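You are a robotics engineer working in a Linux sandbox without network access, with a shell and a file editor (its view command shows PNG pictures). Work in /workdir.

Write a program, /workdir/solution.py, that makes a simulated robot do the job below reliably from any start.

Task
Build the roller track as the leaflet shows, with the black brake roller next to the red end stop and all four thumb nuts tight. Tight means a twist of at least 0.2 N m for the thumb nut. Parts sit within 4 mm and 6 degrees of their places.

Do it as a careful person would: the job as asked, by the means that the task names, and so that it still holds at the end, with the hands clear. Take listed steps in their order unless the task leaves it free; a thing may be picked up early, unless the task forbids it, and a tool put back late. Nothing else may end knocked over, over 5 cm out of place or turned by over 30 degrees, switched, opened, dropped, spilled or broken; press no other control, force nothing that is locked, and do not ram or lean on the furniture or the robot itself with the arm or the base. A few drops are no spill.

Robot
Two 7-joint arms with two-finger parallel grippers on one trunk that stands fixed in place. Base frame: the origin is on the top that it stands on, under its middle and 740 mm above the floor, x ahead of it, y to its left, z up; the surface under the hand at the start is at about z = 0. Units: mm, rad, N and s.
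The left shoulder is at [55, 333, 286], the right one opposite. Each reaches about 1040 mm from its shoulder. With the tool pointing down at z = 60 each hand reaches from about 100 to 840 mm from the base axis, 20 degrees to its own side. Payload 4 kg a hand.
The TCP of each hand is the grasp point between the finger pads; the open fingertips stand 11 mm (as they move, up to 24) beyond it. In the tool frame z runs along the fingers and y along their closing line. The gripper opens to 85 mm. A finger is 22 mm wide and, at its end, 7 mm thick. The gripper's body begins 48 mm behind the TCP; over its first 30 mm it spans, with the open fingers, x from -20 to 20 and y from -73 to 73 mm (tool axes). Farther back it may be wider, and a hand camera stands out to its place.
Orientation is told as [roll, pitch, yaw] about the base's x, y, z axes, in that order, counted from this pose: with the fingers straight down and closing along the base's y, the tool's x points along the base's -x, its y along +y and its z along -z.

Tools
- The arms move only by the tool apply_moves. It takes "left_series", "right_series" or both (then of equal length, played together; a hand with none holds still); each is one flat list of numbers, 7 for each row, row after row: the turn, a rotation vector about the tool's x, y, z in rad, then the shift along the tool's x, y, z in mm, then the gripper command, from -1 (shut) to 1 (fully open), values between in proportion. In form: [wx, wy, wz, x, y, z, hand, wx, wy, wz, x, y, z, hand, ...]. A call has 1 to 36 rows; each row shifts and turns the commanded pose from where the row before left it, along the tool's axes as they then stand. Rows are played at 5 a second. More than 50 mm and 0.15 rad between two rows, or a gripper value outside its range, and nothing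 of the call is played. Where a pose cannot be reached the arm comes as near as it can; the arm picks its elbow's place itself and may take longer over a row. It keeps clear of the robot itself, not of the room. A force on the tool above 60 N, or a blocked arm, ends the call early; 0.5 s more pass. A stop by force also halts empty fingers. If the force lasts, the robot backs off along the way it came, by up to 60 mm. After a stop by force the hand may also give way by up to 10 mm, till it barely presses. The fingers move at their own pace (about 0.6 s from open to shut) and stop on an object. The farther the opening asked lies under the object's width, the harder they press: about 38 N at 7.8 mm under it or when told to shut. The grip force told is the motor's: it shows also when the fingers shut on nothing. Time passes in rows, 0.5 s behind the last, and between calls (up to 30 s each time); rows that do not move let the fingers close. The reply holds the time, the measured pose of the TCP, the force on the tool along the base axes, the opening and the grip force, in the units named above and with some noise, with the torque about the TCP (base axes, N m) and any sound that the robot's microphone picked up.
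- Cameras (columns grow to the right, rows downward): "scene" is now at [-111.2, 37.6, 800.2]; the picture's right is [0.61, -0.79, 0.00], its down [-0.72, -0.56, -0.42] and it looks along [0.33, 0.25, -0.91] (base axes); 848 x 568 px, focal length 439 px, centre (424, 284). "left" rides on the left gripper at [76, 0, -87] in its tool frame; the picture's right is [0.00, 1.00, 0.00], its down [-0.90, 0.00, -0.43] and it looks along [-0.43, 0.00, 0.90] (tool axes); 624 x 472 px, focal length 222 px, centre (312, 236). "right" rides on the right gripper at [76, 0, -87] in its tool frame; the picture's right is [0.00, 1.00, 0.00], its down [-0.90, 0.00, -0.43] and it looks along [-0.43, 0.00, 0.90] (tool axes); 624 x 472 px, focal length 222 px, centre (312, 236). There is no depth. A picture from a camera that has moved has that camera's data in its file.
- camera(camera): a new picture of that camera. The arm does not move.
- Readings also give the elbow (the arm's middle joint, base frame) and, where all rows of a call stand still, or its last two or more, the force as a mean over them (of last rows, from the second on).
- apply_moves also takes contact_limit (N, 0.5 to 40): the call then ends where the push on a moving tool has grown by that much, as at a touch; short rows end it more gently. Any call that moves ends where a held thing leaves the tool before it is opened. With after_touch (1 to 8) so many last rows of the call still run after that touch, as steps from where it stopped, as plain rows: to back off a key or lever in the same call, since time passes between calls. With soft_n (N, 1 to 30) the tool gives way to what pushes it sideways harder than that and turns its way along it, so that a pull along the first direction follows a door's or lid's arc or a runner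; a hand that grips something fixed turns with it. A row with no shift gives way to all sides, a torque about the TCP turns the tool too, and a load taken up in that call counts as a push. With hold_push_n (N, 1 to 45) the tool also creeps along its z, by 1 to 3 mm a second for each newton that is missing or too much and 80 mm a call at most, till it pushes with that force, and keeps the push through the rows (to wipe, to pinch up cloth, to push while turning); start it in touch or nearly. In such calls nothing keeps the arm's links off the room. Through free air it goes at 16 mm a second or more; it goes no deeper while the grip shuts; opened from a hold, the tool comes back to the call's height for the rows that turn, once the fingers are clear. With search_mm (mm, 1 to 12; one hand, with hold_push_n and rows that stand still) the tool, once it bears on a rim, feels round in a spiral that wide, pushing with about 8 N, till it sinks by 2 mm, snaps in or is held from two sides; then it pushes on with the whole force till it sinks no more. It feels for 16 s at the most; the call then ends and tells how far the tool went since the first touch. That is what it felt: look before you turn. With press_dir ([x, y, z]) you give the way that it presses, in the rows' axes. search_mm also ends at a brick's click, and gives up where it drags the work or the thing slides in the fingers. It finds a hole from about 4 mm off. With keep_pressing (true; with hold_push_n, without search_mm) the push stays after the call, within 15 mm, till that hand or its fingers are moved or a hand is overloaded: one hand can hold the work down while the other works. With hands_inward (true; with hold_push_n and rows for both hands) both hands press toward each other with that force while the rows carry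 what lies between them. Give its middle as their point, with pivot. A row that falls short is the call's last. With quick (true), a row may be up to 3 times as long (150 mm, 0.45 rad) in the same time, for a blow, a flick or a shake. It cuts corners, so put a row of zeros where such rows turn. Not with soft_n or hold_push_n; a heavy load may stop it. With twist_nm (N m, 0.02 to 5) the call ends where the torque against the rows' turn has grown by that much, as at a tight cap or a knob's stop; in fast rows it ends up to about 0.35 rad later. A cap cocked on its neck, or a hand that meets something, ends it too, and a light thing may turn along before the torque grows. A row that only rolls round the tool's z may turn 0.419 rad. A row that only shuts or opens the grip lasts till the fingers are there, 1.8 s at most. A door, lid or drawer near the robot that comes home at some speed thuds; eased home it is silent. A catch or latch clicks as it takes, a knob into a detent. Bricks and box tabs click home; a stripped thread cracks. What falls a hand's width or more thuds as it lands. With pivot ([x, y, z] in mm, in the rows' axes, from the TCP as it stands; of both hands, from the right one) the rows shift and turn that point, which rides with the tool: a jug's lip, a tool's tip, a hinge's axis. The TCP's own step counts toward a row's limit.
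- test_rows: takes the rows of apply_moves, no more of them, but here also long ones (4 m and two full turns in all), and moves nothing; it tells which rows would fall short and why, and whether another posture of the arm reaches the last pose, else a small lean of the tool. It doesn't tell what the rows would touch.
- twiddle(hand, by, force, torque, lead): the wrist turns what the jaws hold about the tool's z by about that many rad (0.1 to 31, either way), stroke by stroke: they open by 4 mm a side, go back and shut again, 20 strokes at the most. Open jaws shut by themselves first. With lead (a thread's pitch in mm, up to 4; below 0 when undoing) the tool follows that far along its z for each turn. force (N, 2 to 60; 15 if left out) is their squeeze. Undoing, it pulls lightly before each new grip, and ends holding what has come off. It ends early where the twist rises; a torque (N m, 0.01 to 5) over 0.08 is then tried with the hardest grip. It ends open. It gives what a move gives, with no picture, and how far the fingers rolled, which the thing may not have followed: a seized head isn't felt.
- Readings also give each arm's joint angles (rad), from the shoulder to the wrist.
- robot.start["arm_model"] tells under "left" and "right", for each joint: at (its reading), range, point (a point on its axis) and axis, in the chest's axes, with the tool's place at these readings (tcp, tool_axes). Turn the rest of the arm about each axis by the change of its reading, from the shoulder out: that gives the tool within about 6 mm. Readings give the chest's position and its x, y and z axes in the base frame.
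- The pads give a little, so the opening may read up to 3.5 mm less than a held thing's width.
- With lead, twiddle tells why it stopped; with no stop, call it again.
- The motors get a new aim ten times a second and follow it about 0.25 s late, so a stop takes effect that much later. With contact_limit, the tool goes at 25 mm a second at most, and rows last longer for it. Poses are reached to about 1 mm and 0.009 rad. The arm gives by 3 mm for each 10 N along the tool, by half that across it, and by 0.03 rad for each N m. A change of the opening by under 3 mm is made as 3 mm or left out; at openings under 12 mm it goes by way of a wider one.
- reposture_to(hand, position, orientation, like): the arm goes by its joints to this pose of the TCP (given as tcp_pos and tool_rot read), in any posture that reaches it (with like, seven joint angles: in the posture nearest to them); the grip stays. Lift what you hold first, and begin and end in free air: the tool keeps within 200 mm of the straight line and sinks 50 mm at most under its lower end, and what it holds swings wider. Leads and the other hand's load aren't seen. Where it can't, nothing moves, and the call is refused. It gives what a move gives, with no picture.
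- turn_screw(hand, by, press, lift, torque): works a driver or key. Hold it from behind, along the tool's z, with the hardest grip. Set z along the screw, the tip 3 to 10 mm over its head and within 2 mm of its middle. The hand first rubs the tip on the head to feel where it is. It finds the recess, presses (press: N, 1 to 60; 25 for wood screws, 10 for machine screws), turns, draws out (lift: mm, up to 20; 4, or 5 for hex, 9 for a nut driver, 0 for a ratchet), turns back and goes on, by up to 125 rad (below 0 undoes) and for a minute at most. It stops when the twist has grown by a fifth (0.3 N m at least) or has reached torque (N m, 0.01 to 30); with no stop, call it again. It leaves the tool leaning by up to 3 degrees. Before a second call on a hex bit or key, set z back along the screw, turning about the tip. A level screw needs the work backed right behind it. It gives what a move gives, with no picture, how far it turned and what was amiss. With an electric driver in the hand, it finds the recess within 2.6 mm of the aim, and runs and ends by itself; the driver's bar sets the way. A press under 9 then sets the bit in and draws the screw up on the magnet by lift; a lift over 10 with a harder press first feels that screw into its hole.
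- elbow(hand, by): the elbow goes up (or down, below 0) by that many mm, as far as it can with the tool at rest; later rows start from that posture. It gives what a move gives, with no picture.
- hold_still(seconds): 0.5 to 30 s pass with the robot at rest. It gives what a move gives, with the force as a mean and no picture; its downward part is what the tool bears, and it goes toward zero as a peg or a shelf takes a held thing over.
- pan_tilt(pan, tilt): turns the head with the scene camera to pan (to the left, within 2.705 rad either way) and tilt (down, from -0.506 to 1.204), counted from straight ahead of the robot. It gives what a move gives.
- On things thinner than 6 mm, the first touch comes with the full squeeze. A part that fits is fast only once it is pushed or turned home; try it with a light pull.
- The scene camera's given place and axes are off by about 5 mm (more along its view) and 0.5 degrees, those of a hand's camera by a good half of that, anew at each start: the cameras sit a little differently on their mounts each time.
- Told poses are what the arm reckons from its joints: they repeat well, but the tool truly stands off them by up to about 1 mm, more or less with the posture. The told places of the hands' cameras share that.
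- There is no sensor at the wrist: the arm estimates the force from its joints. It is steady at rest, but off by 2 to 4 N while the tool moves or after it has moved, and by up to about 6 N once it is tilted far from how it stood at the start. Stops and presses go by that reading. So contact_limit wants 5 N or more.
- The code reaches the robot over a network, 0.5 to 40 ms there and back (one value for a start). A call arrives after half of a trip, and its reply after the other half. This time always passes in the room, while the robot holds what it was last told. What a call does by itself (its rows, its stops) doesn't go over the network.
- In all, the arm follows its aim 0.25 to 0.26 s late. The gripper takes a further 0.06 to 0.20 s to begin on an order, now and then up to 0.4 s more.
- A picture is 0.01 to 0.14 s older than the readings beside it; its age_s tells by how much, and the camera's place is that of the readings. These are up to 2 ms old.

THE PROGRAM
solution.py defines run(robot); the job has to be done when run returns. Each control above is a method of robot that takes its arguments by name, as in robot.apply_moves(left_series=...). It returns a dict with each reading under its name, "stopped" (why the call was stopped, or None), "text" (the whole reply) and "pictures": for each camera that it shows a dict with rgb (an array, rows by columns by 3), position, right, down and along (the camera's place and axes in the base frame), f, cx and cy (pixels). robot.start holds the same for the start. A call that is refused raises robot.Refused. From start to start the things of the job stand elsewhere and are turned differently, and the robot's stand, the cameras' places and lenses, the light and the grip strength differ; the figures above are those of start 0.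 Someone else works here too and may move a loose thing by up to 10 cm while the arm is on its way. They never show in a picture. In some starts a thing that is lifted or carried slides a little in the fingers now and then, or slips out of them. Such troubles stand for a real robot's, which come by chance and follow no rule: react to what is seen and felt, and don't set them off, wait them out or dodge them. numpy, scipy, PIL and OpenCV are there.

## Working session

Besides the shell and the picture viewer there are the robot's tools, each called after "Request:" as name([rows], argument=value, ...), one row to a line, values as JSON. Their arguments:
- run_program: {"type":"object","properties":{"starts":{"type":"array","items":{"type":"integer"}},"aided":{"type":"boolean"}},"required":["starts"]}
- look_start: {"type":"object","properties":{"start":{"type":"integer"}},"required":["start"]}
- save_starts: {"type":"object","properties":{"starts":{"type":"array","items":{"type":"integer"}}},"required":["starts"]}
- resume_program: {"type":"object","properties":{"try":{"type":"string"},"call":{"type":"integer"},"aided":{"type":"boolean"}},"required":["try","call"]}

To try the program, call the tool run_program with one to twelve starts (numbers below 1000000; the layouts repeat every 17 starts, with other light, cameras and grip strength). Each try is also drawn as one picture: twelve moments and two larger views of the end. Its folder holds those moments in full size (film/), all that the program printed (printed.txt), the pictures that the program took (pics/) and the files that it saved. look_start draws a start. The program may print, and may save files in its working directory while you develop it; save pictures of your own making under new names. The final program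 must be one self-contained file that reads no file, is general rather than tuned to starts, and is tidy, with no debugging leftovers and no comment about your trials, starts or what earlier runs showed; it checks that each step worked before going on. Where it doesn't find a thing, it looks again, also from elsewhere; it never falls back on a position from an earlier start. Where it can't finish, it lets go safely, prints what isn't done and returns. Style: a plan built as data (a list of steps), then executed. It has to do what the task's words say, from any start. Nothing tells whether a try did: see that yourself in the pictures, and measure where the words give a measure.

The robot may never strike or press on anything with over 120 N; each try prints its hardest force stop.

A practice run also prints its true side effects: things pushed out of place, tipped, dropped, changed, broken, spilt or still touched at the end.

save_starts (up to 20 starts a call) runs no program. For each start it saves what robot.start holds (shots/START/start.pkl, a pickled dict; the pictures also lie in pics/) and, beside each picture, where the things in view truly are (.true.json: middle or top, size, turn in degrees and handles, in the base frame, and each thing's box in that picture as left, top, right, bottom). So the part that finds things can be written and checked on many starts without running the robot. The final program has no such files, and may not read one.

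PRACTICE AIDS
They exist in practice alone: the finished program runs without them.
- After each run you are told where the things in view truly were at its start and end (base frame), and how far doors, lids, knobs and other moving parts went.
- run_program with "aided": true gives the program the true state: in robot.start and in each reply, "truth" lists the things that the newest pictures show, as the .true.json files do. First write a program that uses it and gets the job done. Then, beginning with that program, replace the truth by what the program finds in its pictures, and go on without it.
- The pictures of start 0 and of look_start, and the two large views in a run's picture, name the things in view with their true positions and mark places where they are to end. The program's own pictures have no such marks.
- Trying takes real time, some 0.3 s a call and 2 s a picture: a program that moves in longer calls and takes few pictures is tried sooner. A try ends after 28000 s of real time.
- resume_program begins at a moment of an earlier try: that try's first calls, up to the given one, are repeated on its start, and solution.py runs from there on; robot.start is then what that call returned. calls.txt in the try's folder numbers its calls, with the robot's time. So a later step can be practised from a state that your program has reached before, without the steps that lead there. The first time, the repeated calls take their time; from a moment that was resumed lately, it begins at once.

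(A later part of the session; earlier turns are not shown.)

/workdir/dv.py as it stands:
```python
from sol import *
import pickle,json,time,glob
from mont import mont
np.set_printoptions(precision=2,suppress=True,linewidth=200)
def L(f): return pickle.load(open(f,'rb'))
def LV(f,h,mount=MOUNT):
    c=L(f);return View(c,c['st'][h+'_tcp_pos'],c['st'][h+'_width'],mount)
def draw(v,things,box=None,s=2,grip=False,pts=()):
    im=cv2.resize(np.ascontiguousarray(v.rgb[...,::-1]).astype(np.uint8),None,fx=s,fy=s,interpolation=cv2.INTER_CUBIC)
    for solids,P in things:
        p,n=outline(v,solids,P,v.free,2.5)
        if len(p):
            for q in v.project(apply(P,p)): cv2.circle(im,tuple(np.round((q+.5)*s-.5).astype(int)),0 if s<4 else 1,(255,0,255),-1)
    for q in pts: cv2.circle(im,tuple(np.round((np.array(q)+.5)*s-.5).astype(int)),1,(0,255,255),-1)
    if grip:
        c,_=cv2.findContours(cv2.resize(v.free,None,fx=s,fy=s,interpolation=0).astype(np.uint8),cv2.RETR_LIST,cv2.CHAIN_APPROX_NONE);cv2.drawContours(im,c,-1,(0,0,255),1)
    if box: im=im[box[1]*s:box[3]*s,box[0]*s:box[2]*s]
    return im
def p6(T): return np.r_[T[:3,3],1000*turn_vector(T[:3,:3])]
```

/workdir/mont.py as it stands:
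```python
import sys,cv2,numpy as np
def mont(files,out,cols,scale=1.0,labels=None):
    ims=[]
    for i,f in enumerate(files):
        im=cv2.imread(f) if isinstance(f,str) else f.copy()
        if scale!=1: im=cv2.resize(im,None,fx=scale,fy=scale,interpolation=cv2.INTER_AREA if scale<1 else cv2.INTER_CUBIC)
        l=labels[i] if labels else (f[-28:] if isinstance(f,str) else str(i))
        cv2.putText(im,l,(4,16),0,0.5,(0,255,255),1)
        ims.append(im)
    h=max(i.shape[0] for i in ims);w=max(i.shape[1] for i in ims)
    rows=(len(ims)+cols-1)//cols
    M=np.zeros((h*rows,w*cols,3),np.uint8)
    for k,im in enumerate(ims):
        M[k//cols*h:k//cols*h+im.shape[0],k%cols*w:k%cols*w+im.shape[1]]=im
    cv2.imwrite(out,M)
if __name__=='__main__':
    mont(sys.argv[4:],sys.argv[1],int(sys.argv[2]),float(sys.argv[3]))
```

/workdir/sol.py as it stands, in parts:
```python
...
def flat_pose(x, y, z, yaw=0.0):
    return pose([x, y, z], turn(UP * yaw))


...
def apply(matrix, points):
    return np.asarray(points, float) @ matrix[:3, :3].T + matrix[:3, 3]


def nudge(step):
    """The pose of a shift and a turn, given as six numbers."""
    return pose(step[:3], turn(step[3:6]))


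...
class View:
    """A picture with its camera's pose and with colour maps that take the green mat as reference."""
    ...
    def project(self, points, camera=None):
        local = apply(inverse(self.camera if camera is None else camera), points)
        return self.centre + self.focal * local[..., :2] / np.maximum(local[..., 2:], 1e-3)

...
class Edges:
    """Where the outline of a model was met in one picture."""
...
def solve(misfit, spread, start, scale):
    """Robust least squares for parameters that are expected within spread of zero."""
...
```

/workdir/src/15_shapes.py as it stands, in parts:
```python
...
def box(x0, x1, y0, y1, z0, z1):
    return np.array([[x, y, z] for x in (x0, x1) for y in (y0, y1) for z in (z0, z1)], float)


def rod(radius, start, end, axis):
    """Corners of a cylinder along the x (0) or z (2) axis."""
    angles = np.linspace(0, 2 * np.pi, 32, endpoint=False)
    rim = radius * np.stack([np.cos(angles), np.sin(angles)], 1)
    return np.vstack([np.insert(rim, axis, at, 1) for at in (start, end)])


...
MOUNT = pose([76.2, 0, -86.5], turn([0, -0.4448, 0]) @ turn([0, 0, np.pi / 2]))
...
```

```bash
cd /workdir; cut -c1-260 runs/007_start13/printed.txt | grep -v ' go .*None$' | head -70; ls runs/007_start13/pics | tail -4; ls runs/007_start13 | tail -12
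```

```text
[-1.   0.7 -7.1 -6.8  2.   1.3] [  254.8    21.6    -0.      0.      0.  -1571.9] 0.7627515208235844
17 down [-0.5  0.7 -0.4  4.   0.   3.5] None [1.1, -0.2, 1.3]
grip 27.7 35.6
  true track roller [325.0, 252.0, 108.0] 99.0 90
27.7 [0.1, 0.3, -2.7]
  true track roller [256.0, 146.0, 60.0] 90.0 90
28 down [-0.7  0.5 -1.7 -2.  -7.   2.5] None [0.4, 0.4, 2.3]
  true track roller [254.0, 145.0, 30.0] 90.0 90
  in frame [-123.44   -0.92   30.  ]
40 down [-0.5  0.8 -0.2  0.   0.  -1.5] None [-0.6, -0.7, 0.5]
grip 27.7 36.1
  true track roller [317.0, 295.0, 108.0] 99.0 90
27.7 [0.3, -0.3, -1.0]
  true track roller [255.0, 94.0, 60.0] 90.0 89
51 down [-0.7  0.1 -2.1  3.  -3.  -1.5] None [2.4, 4.3, 4.9]
  true track roller [255.0, 95.0, 30.0] 90.0 90
  in frame [-73.44   0.13  30.  ]
63 down [-0.6  0.7 -0.6 -3.  -4.  -1.5] None [-0.1, 2.7, 4.7]
grip 27.7 36.3
  true track roller [296.0, 422.0, 106.0] 99.0 90
27.7 [1.0, -0.5, -2.3]
  true track roller [255.0, 49.0, 60.0] 90.0 90
70 down [ 2.   2.7 -2.3 -9.   2.   0.5] None [0.8, -4.9, 3.4]
  true track roller [256.0, 46.0, 30.0] 90.0 90
  in frame [-24.44   1.18  30.  ]
[0.  0.3 7.7 4.  0.  0.4] [  254.9    20.5     0.     -0.      0.  -1569.5] 0.7363998230871296
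96 down [-1.4  0.6  0.4  0.   5.  -1.9] None [1.4, -1.8, 0.7]
grip 16.0 36.2
  true end stop [410.0, -324.0, 126.0] -91.0 0
16.0 [1.6, -0.1, -0.3]
  true end stop [256.0, -95.0, 57.0] -90.0 1
   [107 apply_moves t=153.6] stopped in row 6 (right hand): the force on the tool changed by as much as was asked; the commanded pose now lies on the row's line, as far along as the tool got
107 down [  0.    0.2 -15.8   2.    3.   -0.3] stopped in row 6 (right hand): the force on the tool changed by as much as was asked; the commanded pose now lies on the row's line, as far along as the tool got [0.3, -0.9, -0.7]
  true end stop [256.0, -94.0, 40.0] -90.0 0
  in frame [114.51   0.94  40.  ]
116 down [-0.5  0.8  0.4 -3.  -2.   1.7] None [1.6, 0.1, 0.3]
grip 12.0 36.0
  true guide rail [351.0, -252.0, 117.0] -2.0 0
12.0 [1.9, -0.3, -1.2]
  true guide rail [324.0, 22.0, 86.0] 90.0 0
   [127 apply_moves t=177.0] stopped in row 7 (right hand): the force on the tool changed by as much as was asked; the commanded pose now lies on the row's line, as far along as the tool got
127 down [-0.4 -0.4 -8.8  0.  -3.   2.5] stopped in row 7 (right hand): the force on the tool changed by as much as was asked; the commanded pose now lies on the row's line, as far along as the tool got [2.3, -1.6, 0.1]
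  true guide rail [323.0, 21.0, 56.0] 90.0 0
  in frame [-0.4  68.09 56.  ]
139 down [-1.7 -0.7  0.4 -2.   4.  -4. ] None [0.9, -0.3, 0.0]
grip 25.5 35.7
  true thumb nut [265.0, -345.0, 108.0] 107.0 0
25.5 [0.3, 0.1, -0.3]
  true thumb nut [324.0, 171.0, 102.0] -163.0 0
146 down [ 0.3 -0.6 -0.2 -2.   0.  -0.2] None [-0.1, 0.2, 0.1]
  true thumb nut [324.0, 171.0, 69.0] -163.0 0
   [148 apply_moves t=215.8] the left tool went since the first touch: [-1.8, 1.6, -7.3] | stopped in row 3 (left hand): it sank and bears again, or is held from two sides; the commanded pose is now the measured one
148 [  322.7   173.8    79.5  2213.9 -2217.9     7.7] [1.5, -0.9, 0.6]
  true thumb nut [323.0, 172.0, 62.0] -160.0 0
   [150 twiddle t=278.3] fingers rolled: 15.533 | strokes: 6
150 [ 322.8  172.9   77.  2020.9 2404.1  -15.5] None 38.1 [0.16, 0.03, 0.3]
  true thumb nut [323.0, 172.0, 60.0] 32.0 0
   [152 twiddle t=337.4] fingers rolled: 12.566 | strokes: 5
152 [  323.6   172.     76.2 -2029.3 -2397.      9. ] None 38.1 [-0.03, -0.04, 0.24]
  true thumb nut [323.0, 172.0, 58.0] 31.0 0
   [154 twiddle t=400.2] fingers rolled: 9.756 | strokes: 6 | stopped: the twist at the wrist rose to the torque asked for
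154 [  322.5   172.3    74.6  1414.9 -2782.3    -3.3] the twist at the wrist rose to the torque asked for 38.1 [0.02, -0.05, 0.22]
  true thumb nut [323.0, 172.0, 56.0] 166.0 0
  true thumb nut [323.0, 172.0, 56.0] 166.0 0
  in frame [-151.4    68.29   56.  ]
187_left.json
187_left.png
191_left.json
191_left.png
c0149.pkl
c0151.pkl
c0153.pkl
c0155.pkl
c0159.pkl
calls.txt
film
film.png
pics
printed.txt
solution.py
state.pkl
```

```bash
cd /workdir; cat >> dv.py <<'E'
import os
def pics(run):
    run=glob.glob(f'runs/{run:03d}_*')[0] if isinstance(run,int) else run
    ks=sorted(glob.glob(run+'/c[0-9]*.pkl'));ps=sorted((p for p in glob.glob(run+'/pics/*.png') if not os.path.basename(p).startswith('000_')),key=lambda p:int(os.path.basename(p).split('_')[0]))
    return {int(os.path.basename(k)[1:5]):(k,p) for k,p in zip(ks,ps)}
def RV(run,n,mounts=None):
    k,p=pics(run)[n];c=L(k);c['rgb']=cv2.imread(p)[...,::-1];h=c['cam']
    if h=='scene': v=View(c)
    else: v=View(c,c['st'][h+'_tcp_pos'],c['st'][h+'_width'],mounts[h] if mounts else c.get('mount',MOUNT))
    v.c=c;return v
E
python3 - <<'E'
from dv import *
P=pics(7);print(list(P))
for n,(k,p) in P.items():
    c=L(k);t=[x['centre'] for x in c['truth'] if x['name']=='leaflet']
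    if t: print(n,t[0][:2],end='; ')
ks=list(P)
sel=[ks[i] for i in (4,5,6,7,16,22,23,24,26,27,30,31)]
mont([P[n][1] for n in sel],'v/a.png',4,.75,[str(n) for n in sel])
E
```

```text
[3, 5, 7, 9, 11, 20, 27, 32, 34, 43, 50, 55, 57, 66, 69, 74, 77, 82, 84, 86, 88, 90, 99, 106, 111, 113, 119, 126, 131, 136, 142, 145, 147, 149, 151, 153, 155, 159]
3 [559.0, 61.0]; 5 [559.0, 61.0]; 7 [559.0, 61.0]; 9 [559.0, 61.0]; 11 [559.0, 61.0]; 20 [559.0, 61.0]; 27 [559.0, 61.0]; 32 [559.0, 61.0]; 34 [559.0, 61.0]; 43 [559.0, 61.0]; 50 [559.0, 61.0]; 55 [559.0, 61.0]; 69 [559.0, 61.0]; 74 [559.0, 61.0]; 77 [559.0, 61.0]; 82 [601.0, 93.0]; 84 [601.0, 93.0]; 88 [601.0, 93.0]; 111 [601.0, 93.0]; 126 [601.0, 93.0]; 131 [601.0, 93.0]; 145 [601.0, 93.0]; 147 [601.0, 93.0]; 149 [601.0, 93.0]; 151 [601.0, 93.0]; 153 [601.0, 93.0]; 155 [601.0, 93.0]; 159 [601.0, 93.0]; 
```

View /workdir/v/a.png

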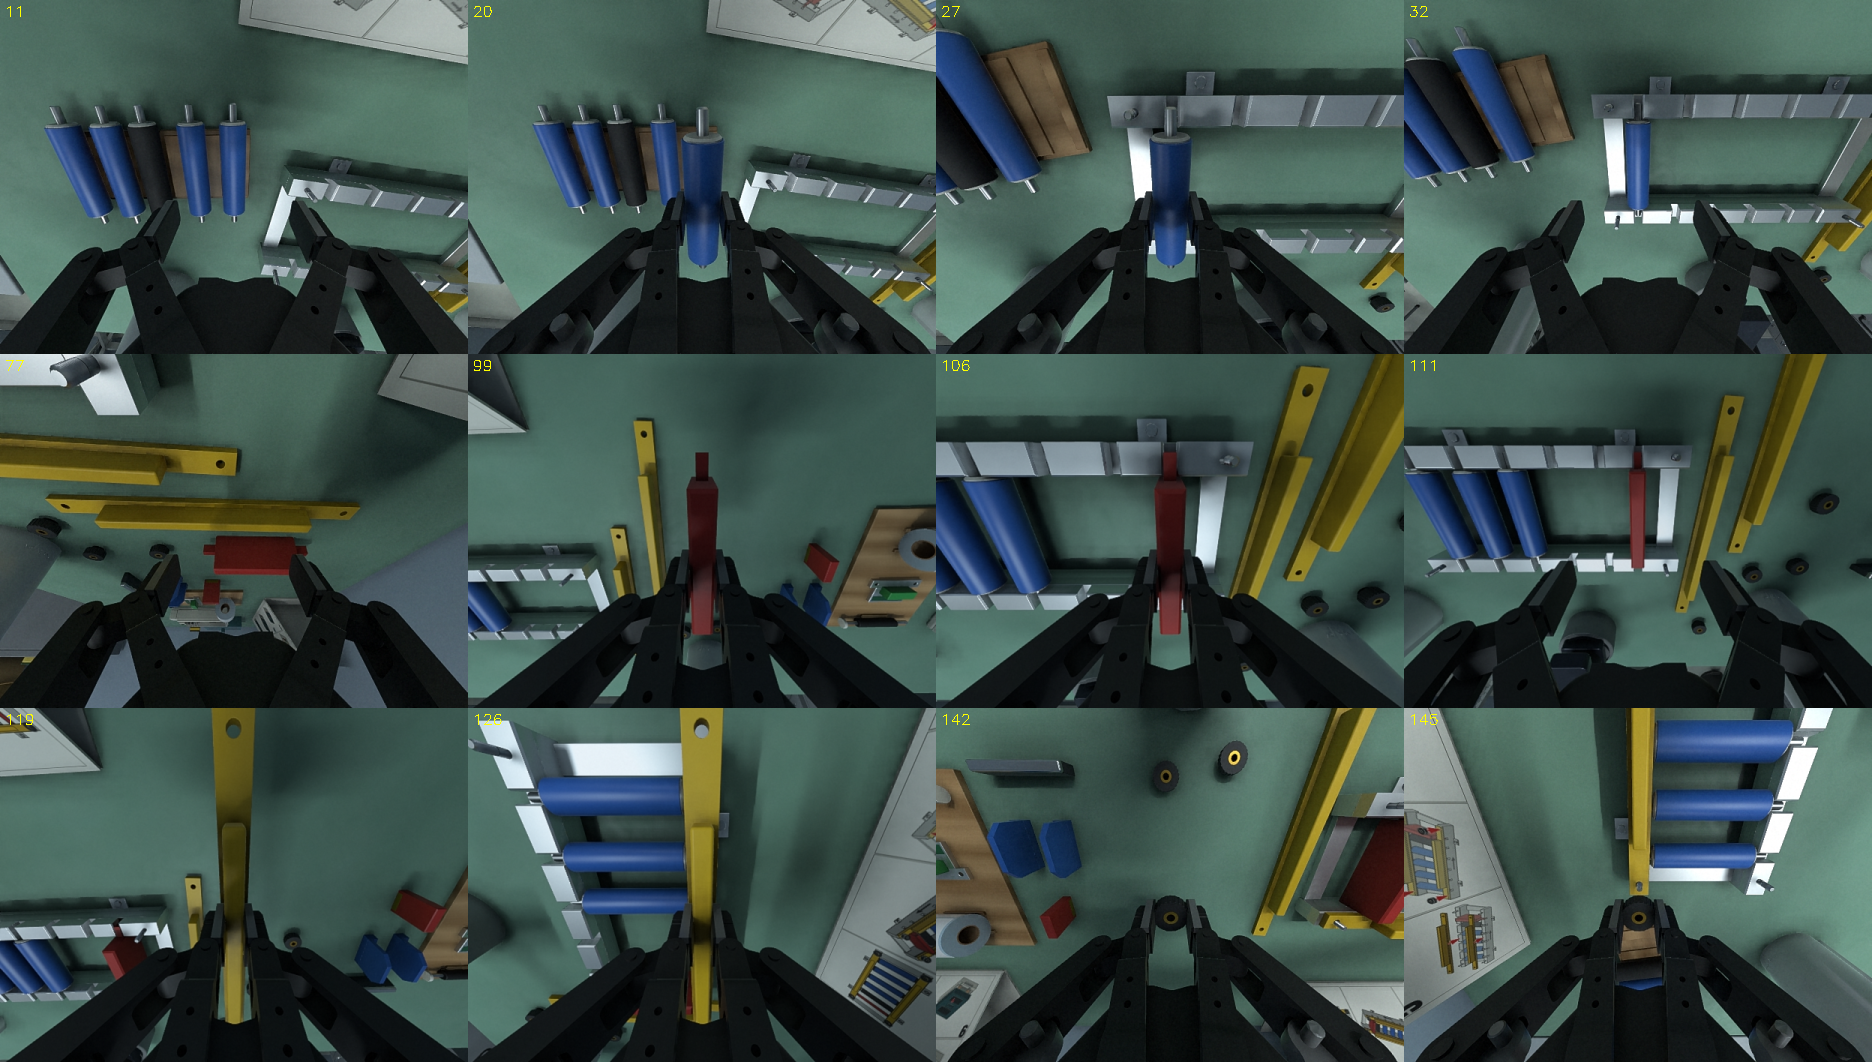

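```bash
cd /workdir; cat > t4.py <<'E'
from dv import *
F,ml,mr=L('runs/007_start13/state.pkl');M={'left':ml,'right':mr}
def dims(name,make,d0,sp,colour,obs):
    d=np.array(d0,float);n=len(d);x=np.zeros(n+6*len(obs))
    spread=np.concatenate([sp]+[np.maximum(o[2],1e-5) for o in obs])
    for reach in (6,4,3,2,2):
        E=[];W=[]
        S=make(d+x[:n]);V0=np.vstack(S)
        J=np.stack([np.vstack(make(d+x[:n]+e))-V0 for e in np.eye(n)],-1)
        for i,(v,P,_) in enumerate(obs):
            e=Edges(v,S,P@nudge(x[n+6*i:n+6*i+6]),getattr(v,colour),reach);E.append(e)
            w=[]
            for p in e.points:  # nearest vertex pair on whose segment p lies
                D=V0-p;l=np.linalg.norm(D,axis=1)+1e-9;U=D/l[:,None];c=U@U.T+1e-7*(l[:,None]+l);a,b=np.unravel_index(c.argmin(),c.shape)
                w.append((J[a]*l[b]+J[b]*l[a])/(l[a]+l[b]))
            W.append(np.array(w).reshape(-1,3,n))
        x0=x[:n].copy()
        def mis(x): return np.concatenate([((e.view.project(apply(o[1]@nudge(x[n+6*i:n+6*i+6]),e.points+w@(x[:n]-x0)))-e.targets)*e.normals).sum(1) for i,(e,w,o) in enumerate(zip(E,W,obs))])
        x=solve(mis,spread,x,reach/3)
    print(name,d+x[:n],np.median(np.abs(mis(x))).round(2));print(x[n:].reshape(-1,6)*[1,1,1,1e3,1e3,1e3])
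    return make(d+x[:n]),[o[1]@nudge(x[n+6*i:n+6*i+6]) for i,o in enumerate(obs)]
T=[2,2,.3,0,0,.02];H=[3,1,1,0,.02,.01]
A=lambda n,h='left':LV(f'runs/003_start13/{n}.pkl',h,M[h])
R=lambda n:RV(7,n,M)
ims=[]
rail=lambda d:[box(-d[0],d[0],-d[1],d[1],-16,-16+d[2]),box(-d[3],d[3],-d[4],d[4],-8,d[5])]
r1=flat_pose(351,-252,16,np.radians(-2));r2=flat_pose(217,-187,16,np.radians(-4))
obs=[(R(113),r1,T),(R(77),r1,T),(R(111),r2,T),(A('fr4'),r2,T),(A('st1','right'),r1,T),(R(119),flat_pose(351,-252,117,np.radians(-2)),H),(R(126),flat_pose(324,22,86,np.pi/2),H)]
S,P=dims('rail',rail,[165,10,8,108,6,16],[2,1,1,4,1,1],'yellow',obs);ims.append(draw(obs[5][0],[(S,P[5])],(250,0,370,420),2))
stop=lambda d:[box(-d[0],d[0],-d[1],d[1],-26,d[2]),box(-d[3],d[3],-d[4],d[4],-14,d[5])]
s=flat_pose(410,-323,26,np.radians(-1))
obs=[(R(90),s,T),(R(77),s,T),(A('st0','right'),s,T),(A('st1','right'),s,T),(A('fr4'),s,T),(A('fr0'),s,T),(R(99),flat_pose(410,-324,126,np.radians(-1)),H),(R(106),flat_pose(256,-95,57,0),H)]
S,P=dims('stop',stop,[54,8,26,72,4,0],[3,1,1,1,1,5],'red',obs);ims.append(draw(obs[6][0],[(S,P[6])],(250,0,370,420),2));ims.append(draw(obs[1][0],[(S,P[1])],(260,200,430,340),4))
rol=lambda d:[rod(d[1],-d[0],d[0],0)]
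s=flat_pose(324,253,22,np.radians(9))
obs=[(R(11),s,T),(A('fr2'),s,T),(A('ro0'),s,T),(R(20),flat_pose(325,252,108,np.radians(9)),H),(R(27),flat_pose(256,146,60,0),H),(R(32),flat_pose(254,145,30,0),T)]
S,P=dims('roller',rol,[54,14],[3,1],'blue',obs);ims.append(draw(obs[3][0],[(S,P[3])],(250,120,370,380),3))
nut=lambda d:[rod(d[0],-8,d[1],2)]
s=flat_pose(265,-345,8);T=[2,2,.3,0,0,0]
obs=[(R(136),s,T),(A('st1','right'),s,T),(A('nu1','right'),s,T),(R(142),flat_pose(265,-345,108),[2,1,1,0,0,0]),(R(159),flat_pose(323,172,56),T)]
S,P=dims('nut',nut,[13.3,8],[1,1],'black',obs)
for i in (0,3,4):
    u,v=obs[i][0].project(P[i][:3,3]).astype(int);ims.append(draw(obs[i][0],[(S,P[i]),([rod(5.5,8,8,2)],P[i])],(u-40,v-40,u+40,v+40),5))
for n in (145,):ims.append(draw(R(n),[],(270,200,350,310),5))
h=840;top=np.hstack([np.pad(i,((0,h-len(i)),(0,0),(0,0))) for i in (ims[0],ims[1],ims[3])])
b=np.vstack([np.hstack(ims[4:6]),np.hstack([ims[6],ims[7][50:450]])]);b=np.pad(b,((0,40),(0,0),(0,0)))
cv2.imwrite('v/a.png',np.hstack([top,b]))
E
python3 t4.py
```

```text
rail [165.4   10.41   7.73 107.63   5.41  15.47] 0.12
[[-0.52 -0.13  0.11 -0.    0.   -0.5 ]
 [-0.02  0.48 -0.09 -0.   -0.   -1.76]
 [-0.52 -0.36 -0.01 -0.    0.    6.3 ]
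 [-0.74  0.74 -0.05 -0.    0.    4.27]
 [-0.28  0.07 -0.03 -0.   -0.   -0.05]
 [-0.   -0.59  0.21 -0.    0.25 -0.25]
 [-0.    0.25  0.49  0.   -0.77 -0.81]]
stop [55.31  7.88 24.65 71.99  3.98 -1.31] 0.14
[[-0.4  -0.3   0.06 -0.   -0.   -4.73]
 [-0.39  0.38  0.2   0.   -0.   -3.88]
 [-0.4   0.09 -0.12 -0.   -0.   -1.22]
 [-0.41 -0.16 -0.08  0.   -0.   -3.57]
 [-0.52  0.16  0.05  0.   -0.   -7.38]
 [-2.04  0.44 -0.14 -0.    0.   -3.2 ]
 [-0.77 -0.5   0.73  0.    7.12  3.29]
 [-0.14 -0.24  0.36  0.   13.65  1.48]]
roller [52.65 13.98] 0.18
[[-1.57  0.58 -0.01  0.   -0.    9.13]
 [-0.14  1.11  0.16  0.   -0.    5.95]
 [ 2.05  0.77  0.04 -0.    0.   11.06]
 [-1.23  0.4   0.18 -0.    0.33  0.31]
 [-0.96  0.61 -0.27 -0.    3.98  1.01]
 [-1.59  1.11 -0.08  0.   -0.    2.05]]
nut [13.38  6.1 ] 0.38
[[ 1.12  0.58  0.01 -0.   -0.    0.  ]
 [-2.06 -0.18  0.08  0.   -0.    0.  ]
 [ 0.89 -0.81  0.02 -0.   -0.   -0.  ]
 [ 3.02  0.19 -0.25  0.    0.    0.  ]
 [-0.02  1.52  0.    0.   -0.    0.  ]]
```

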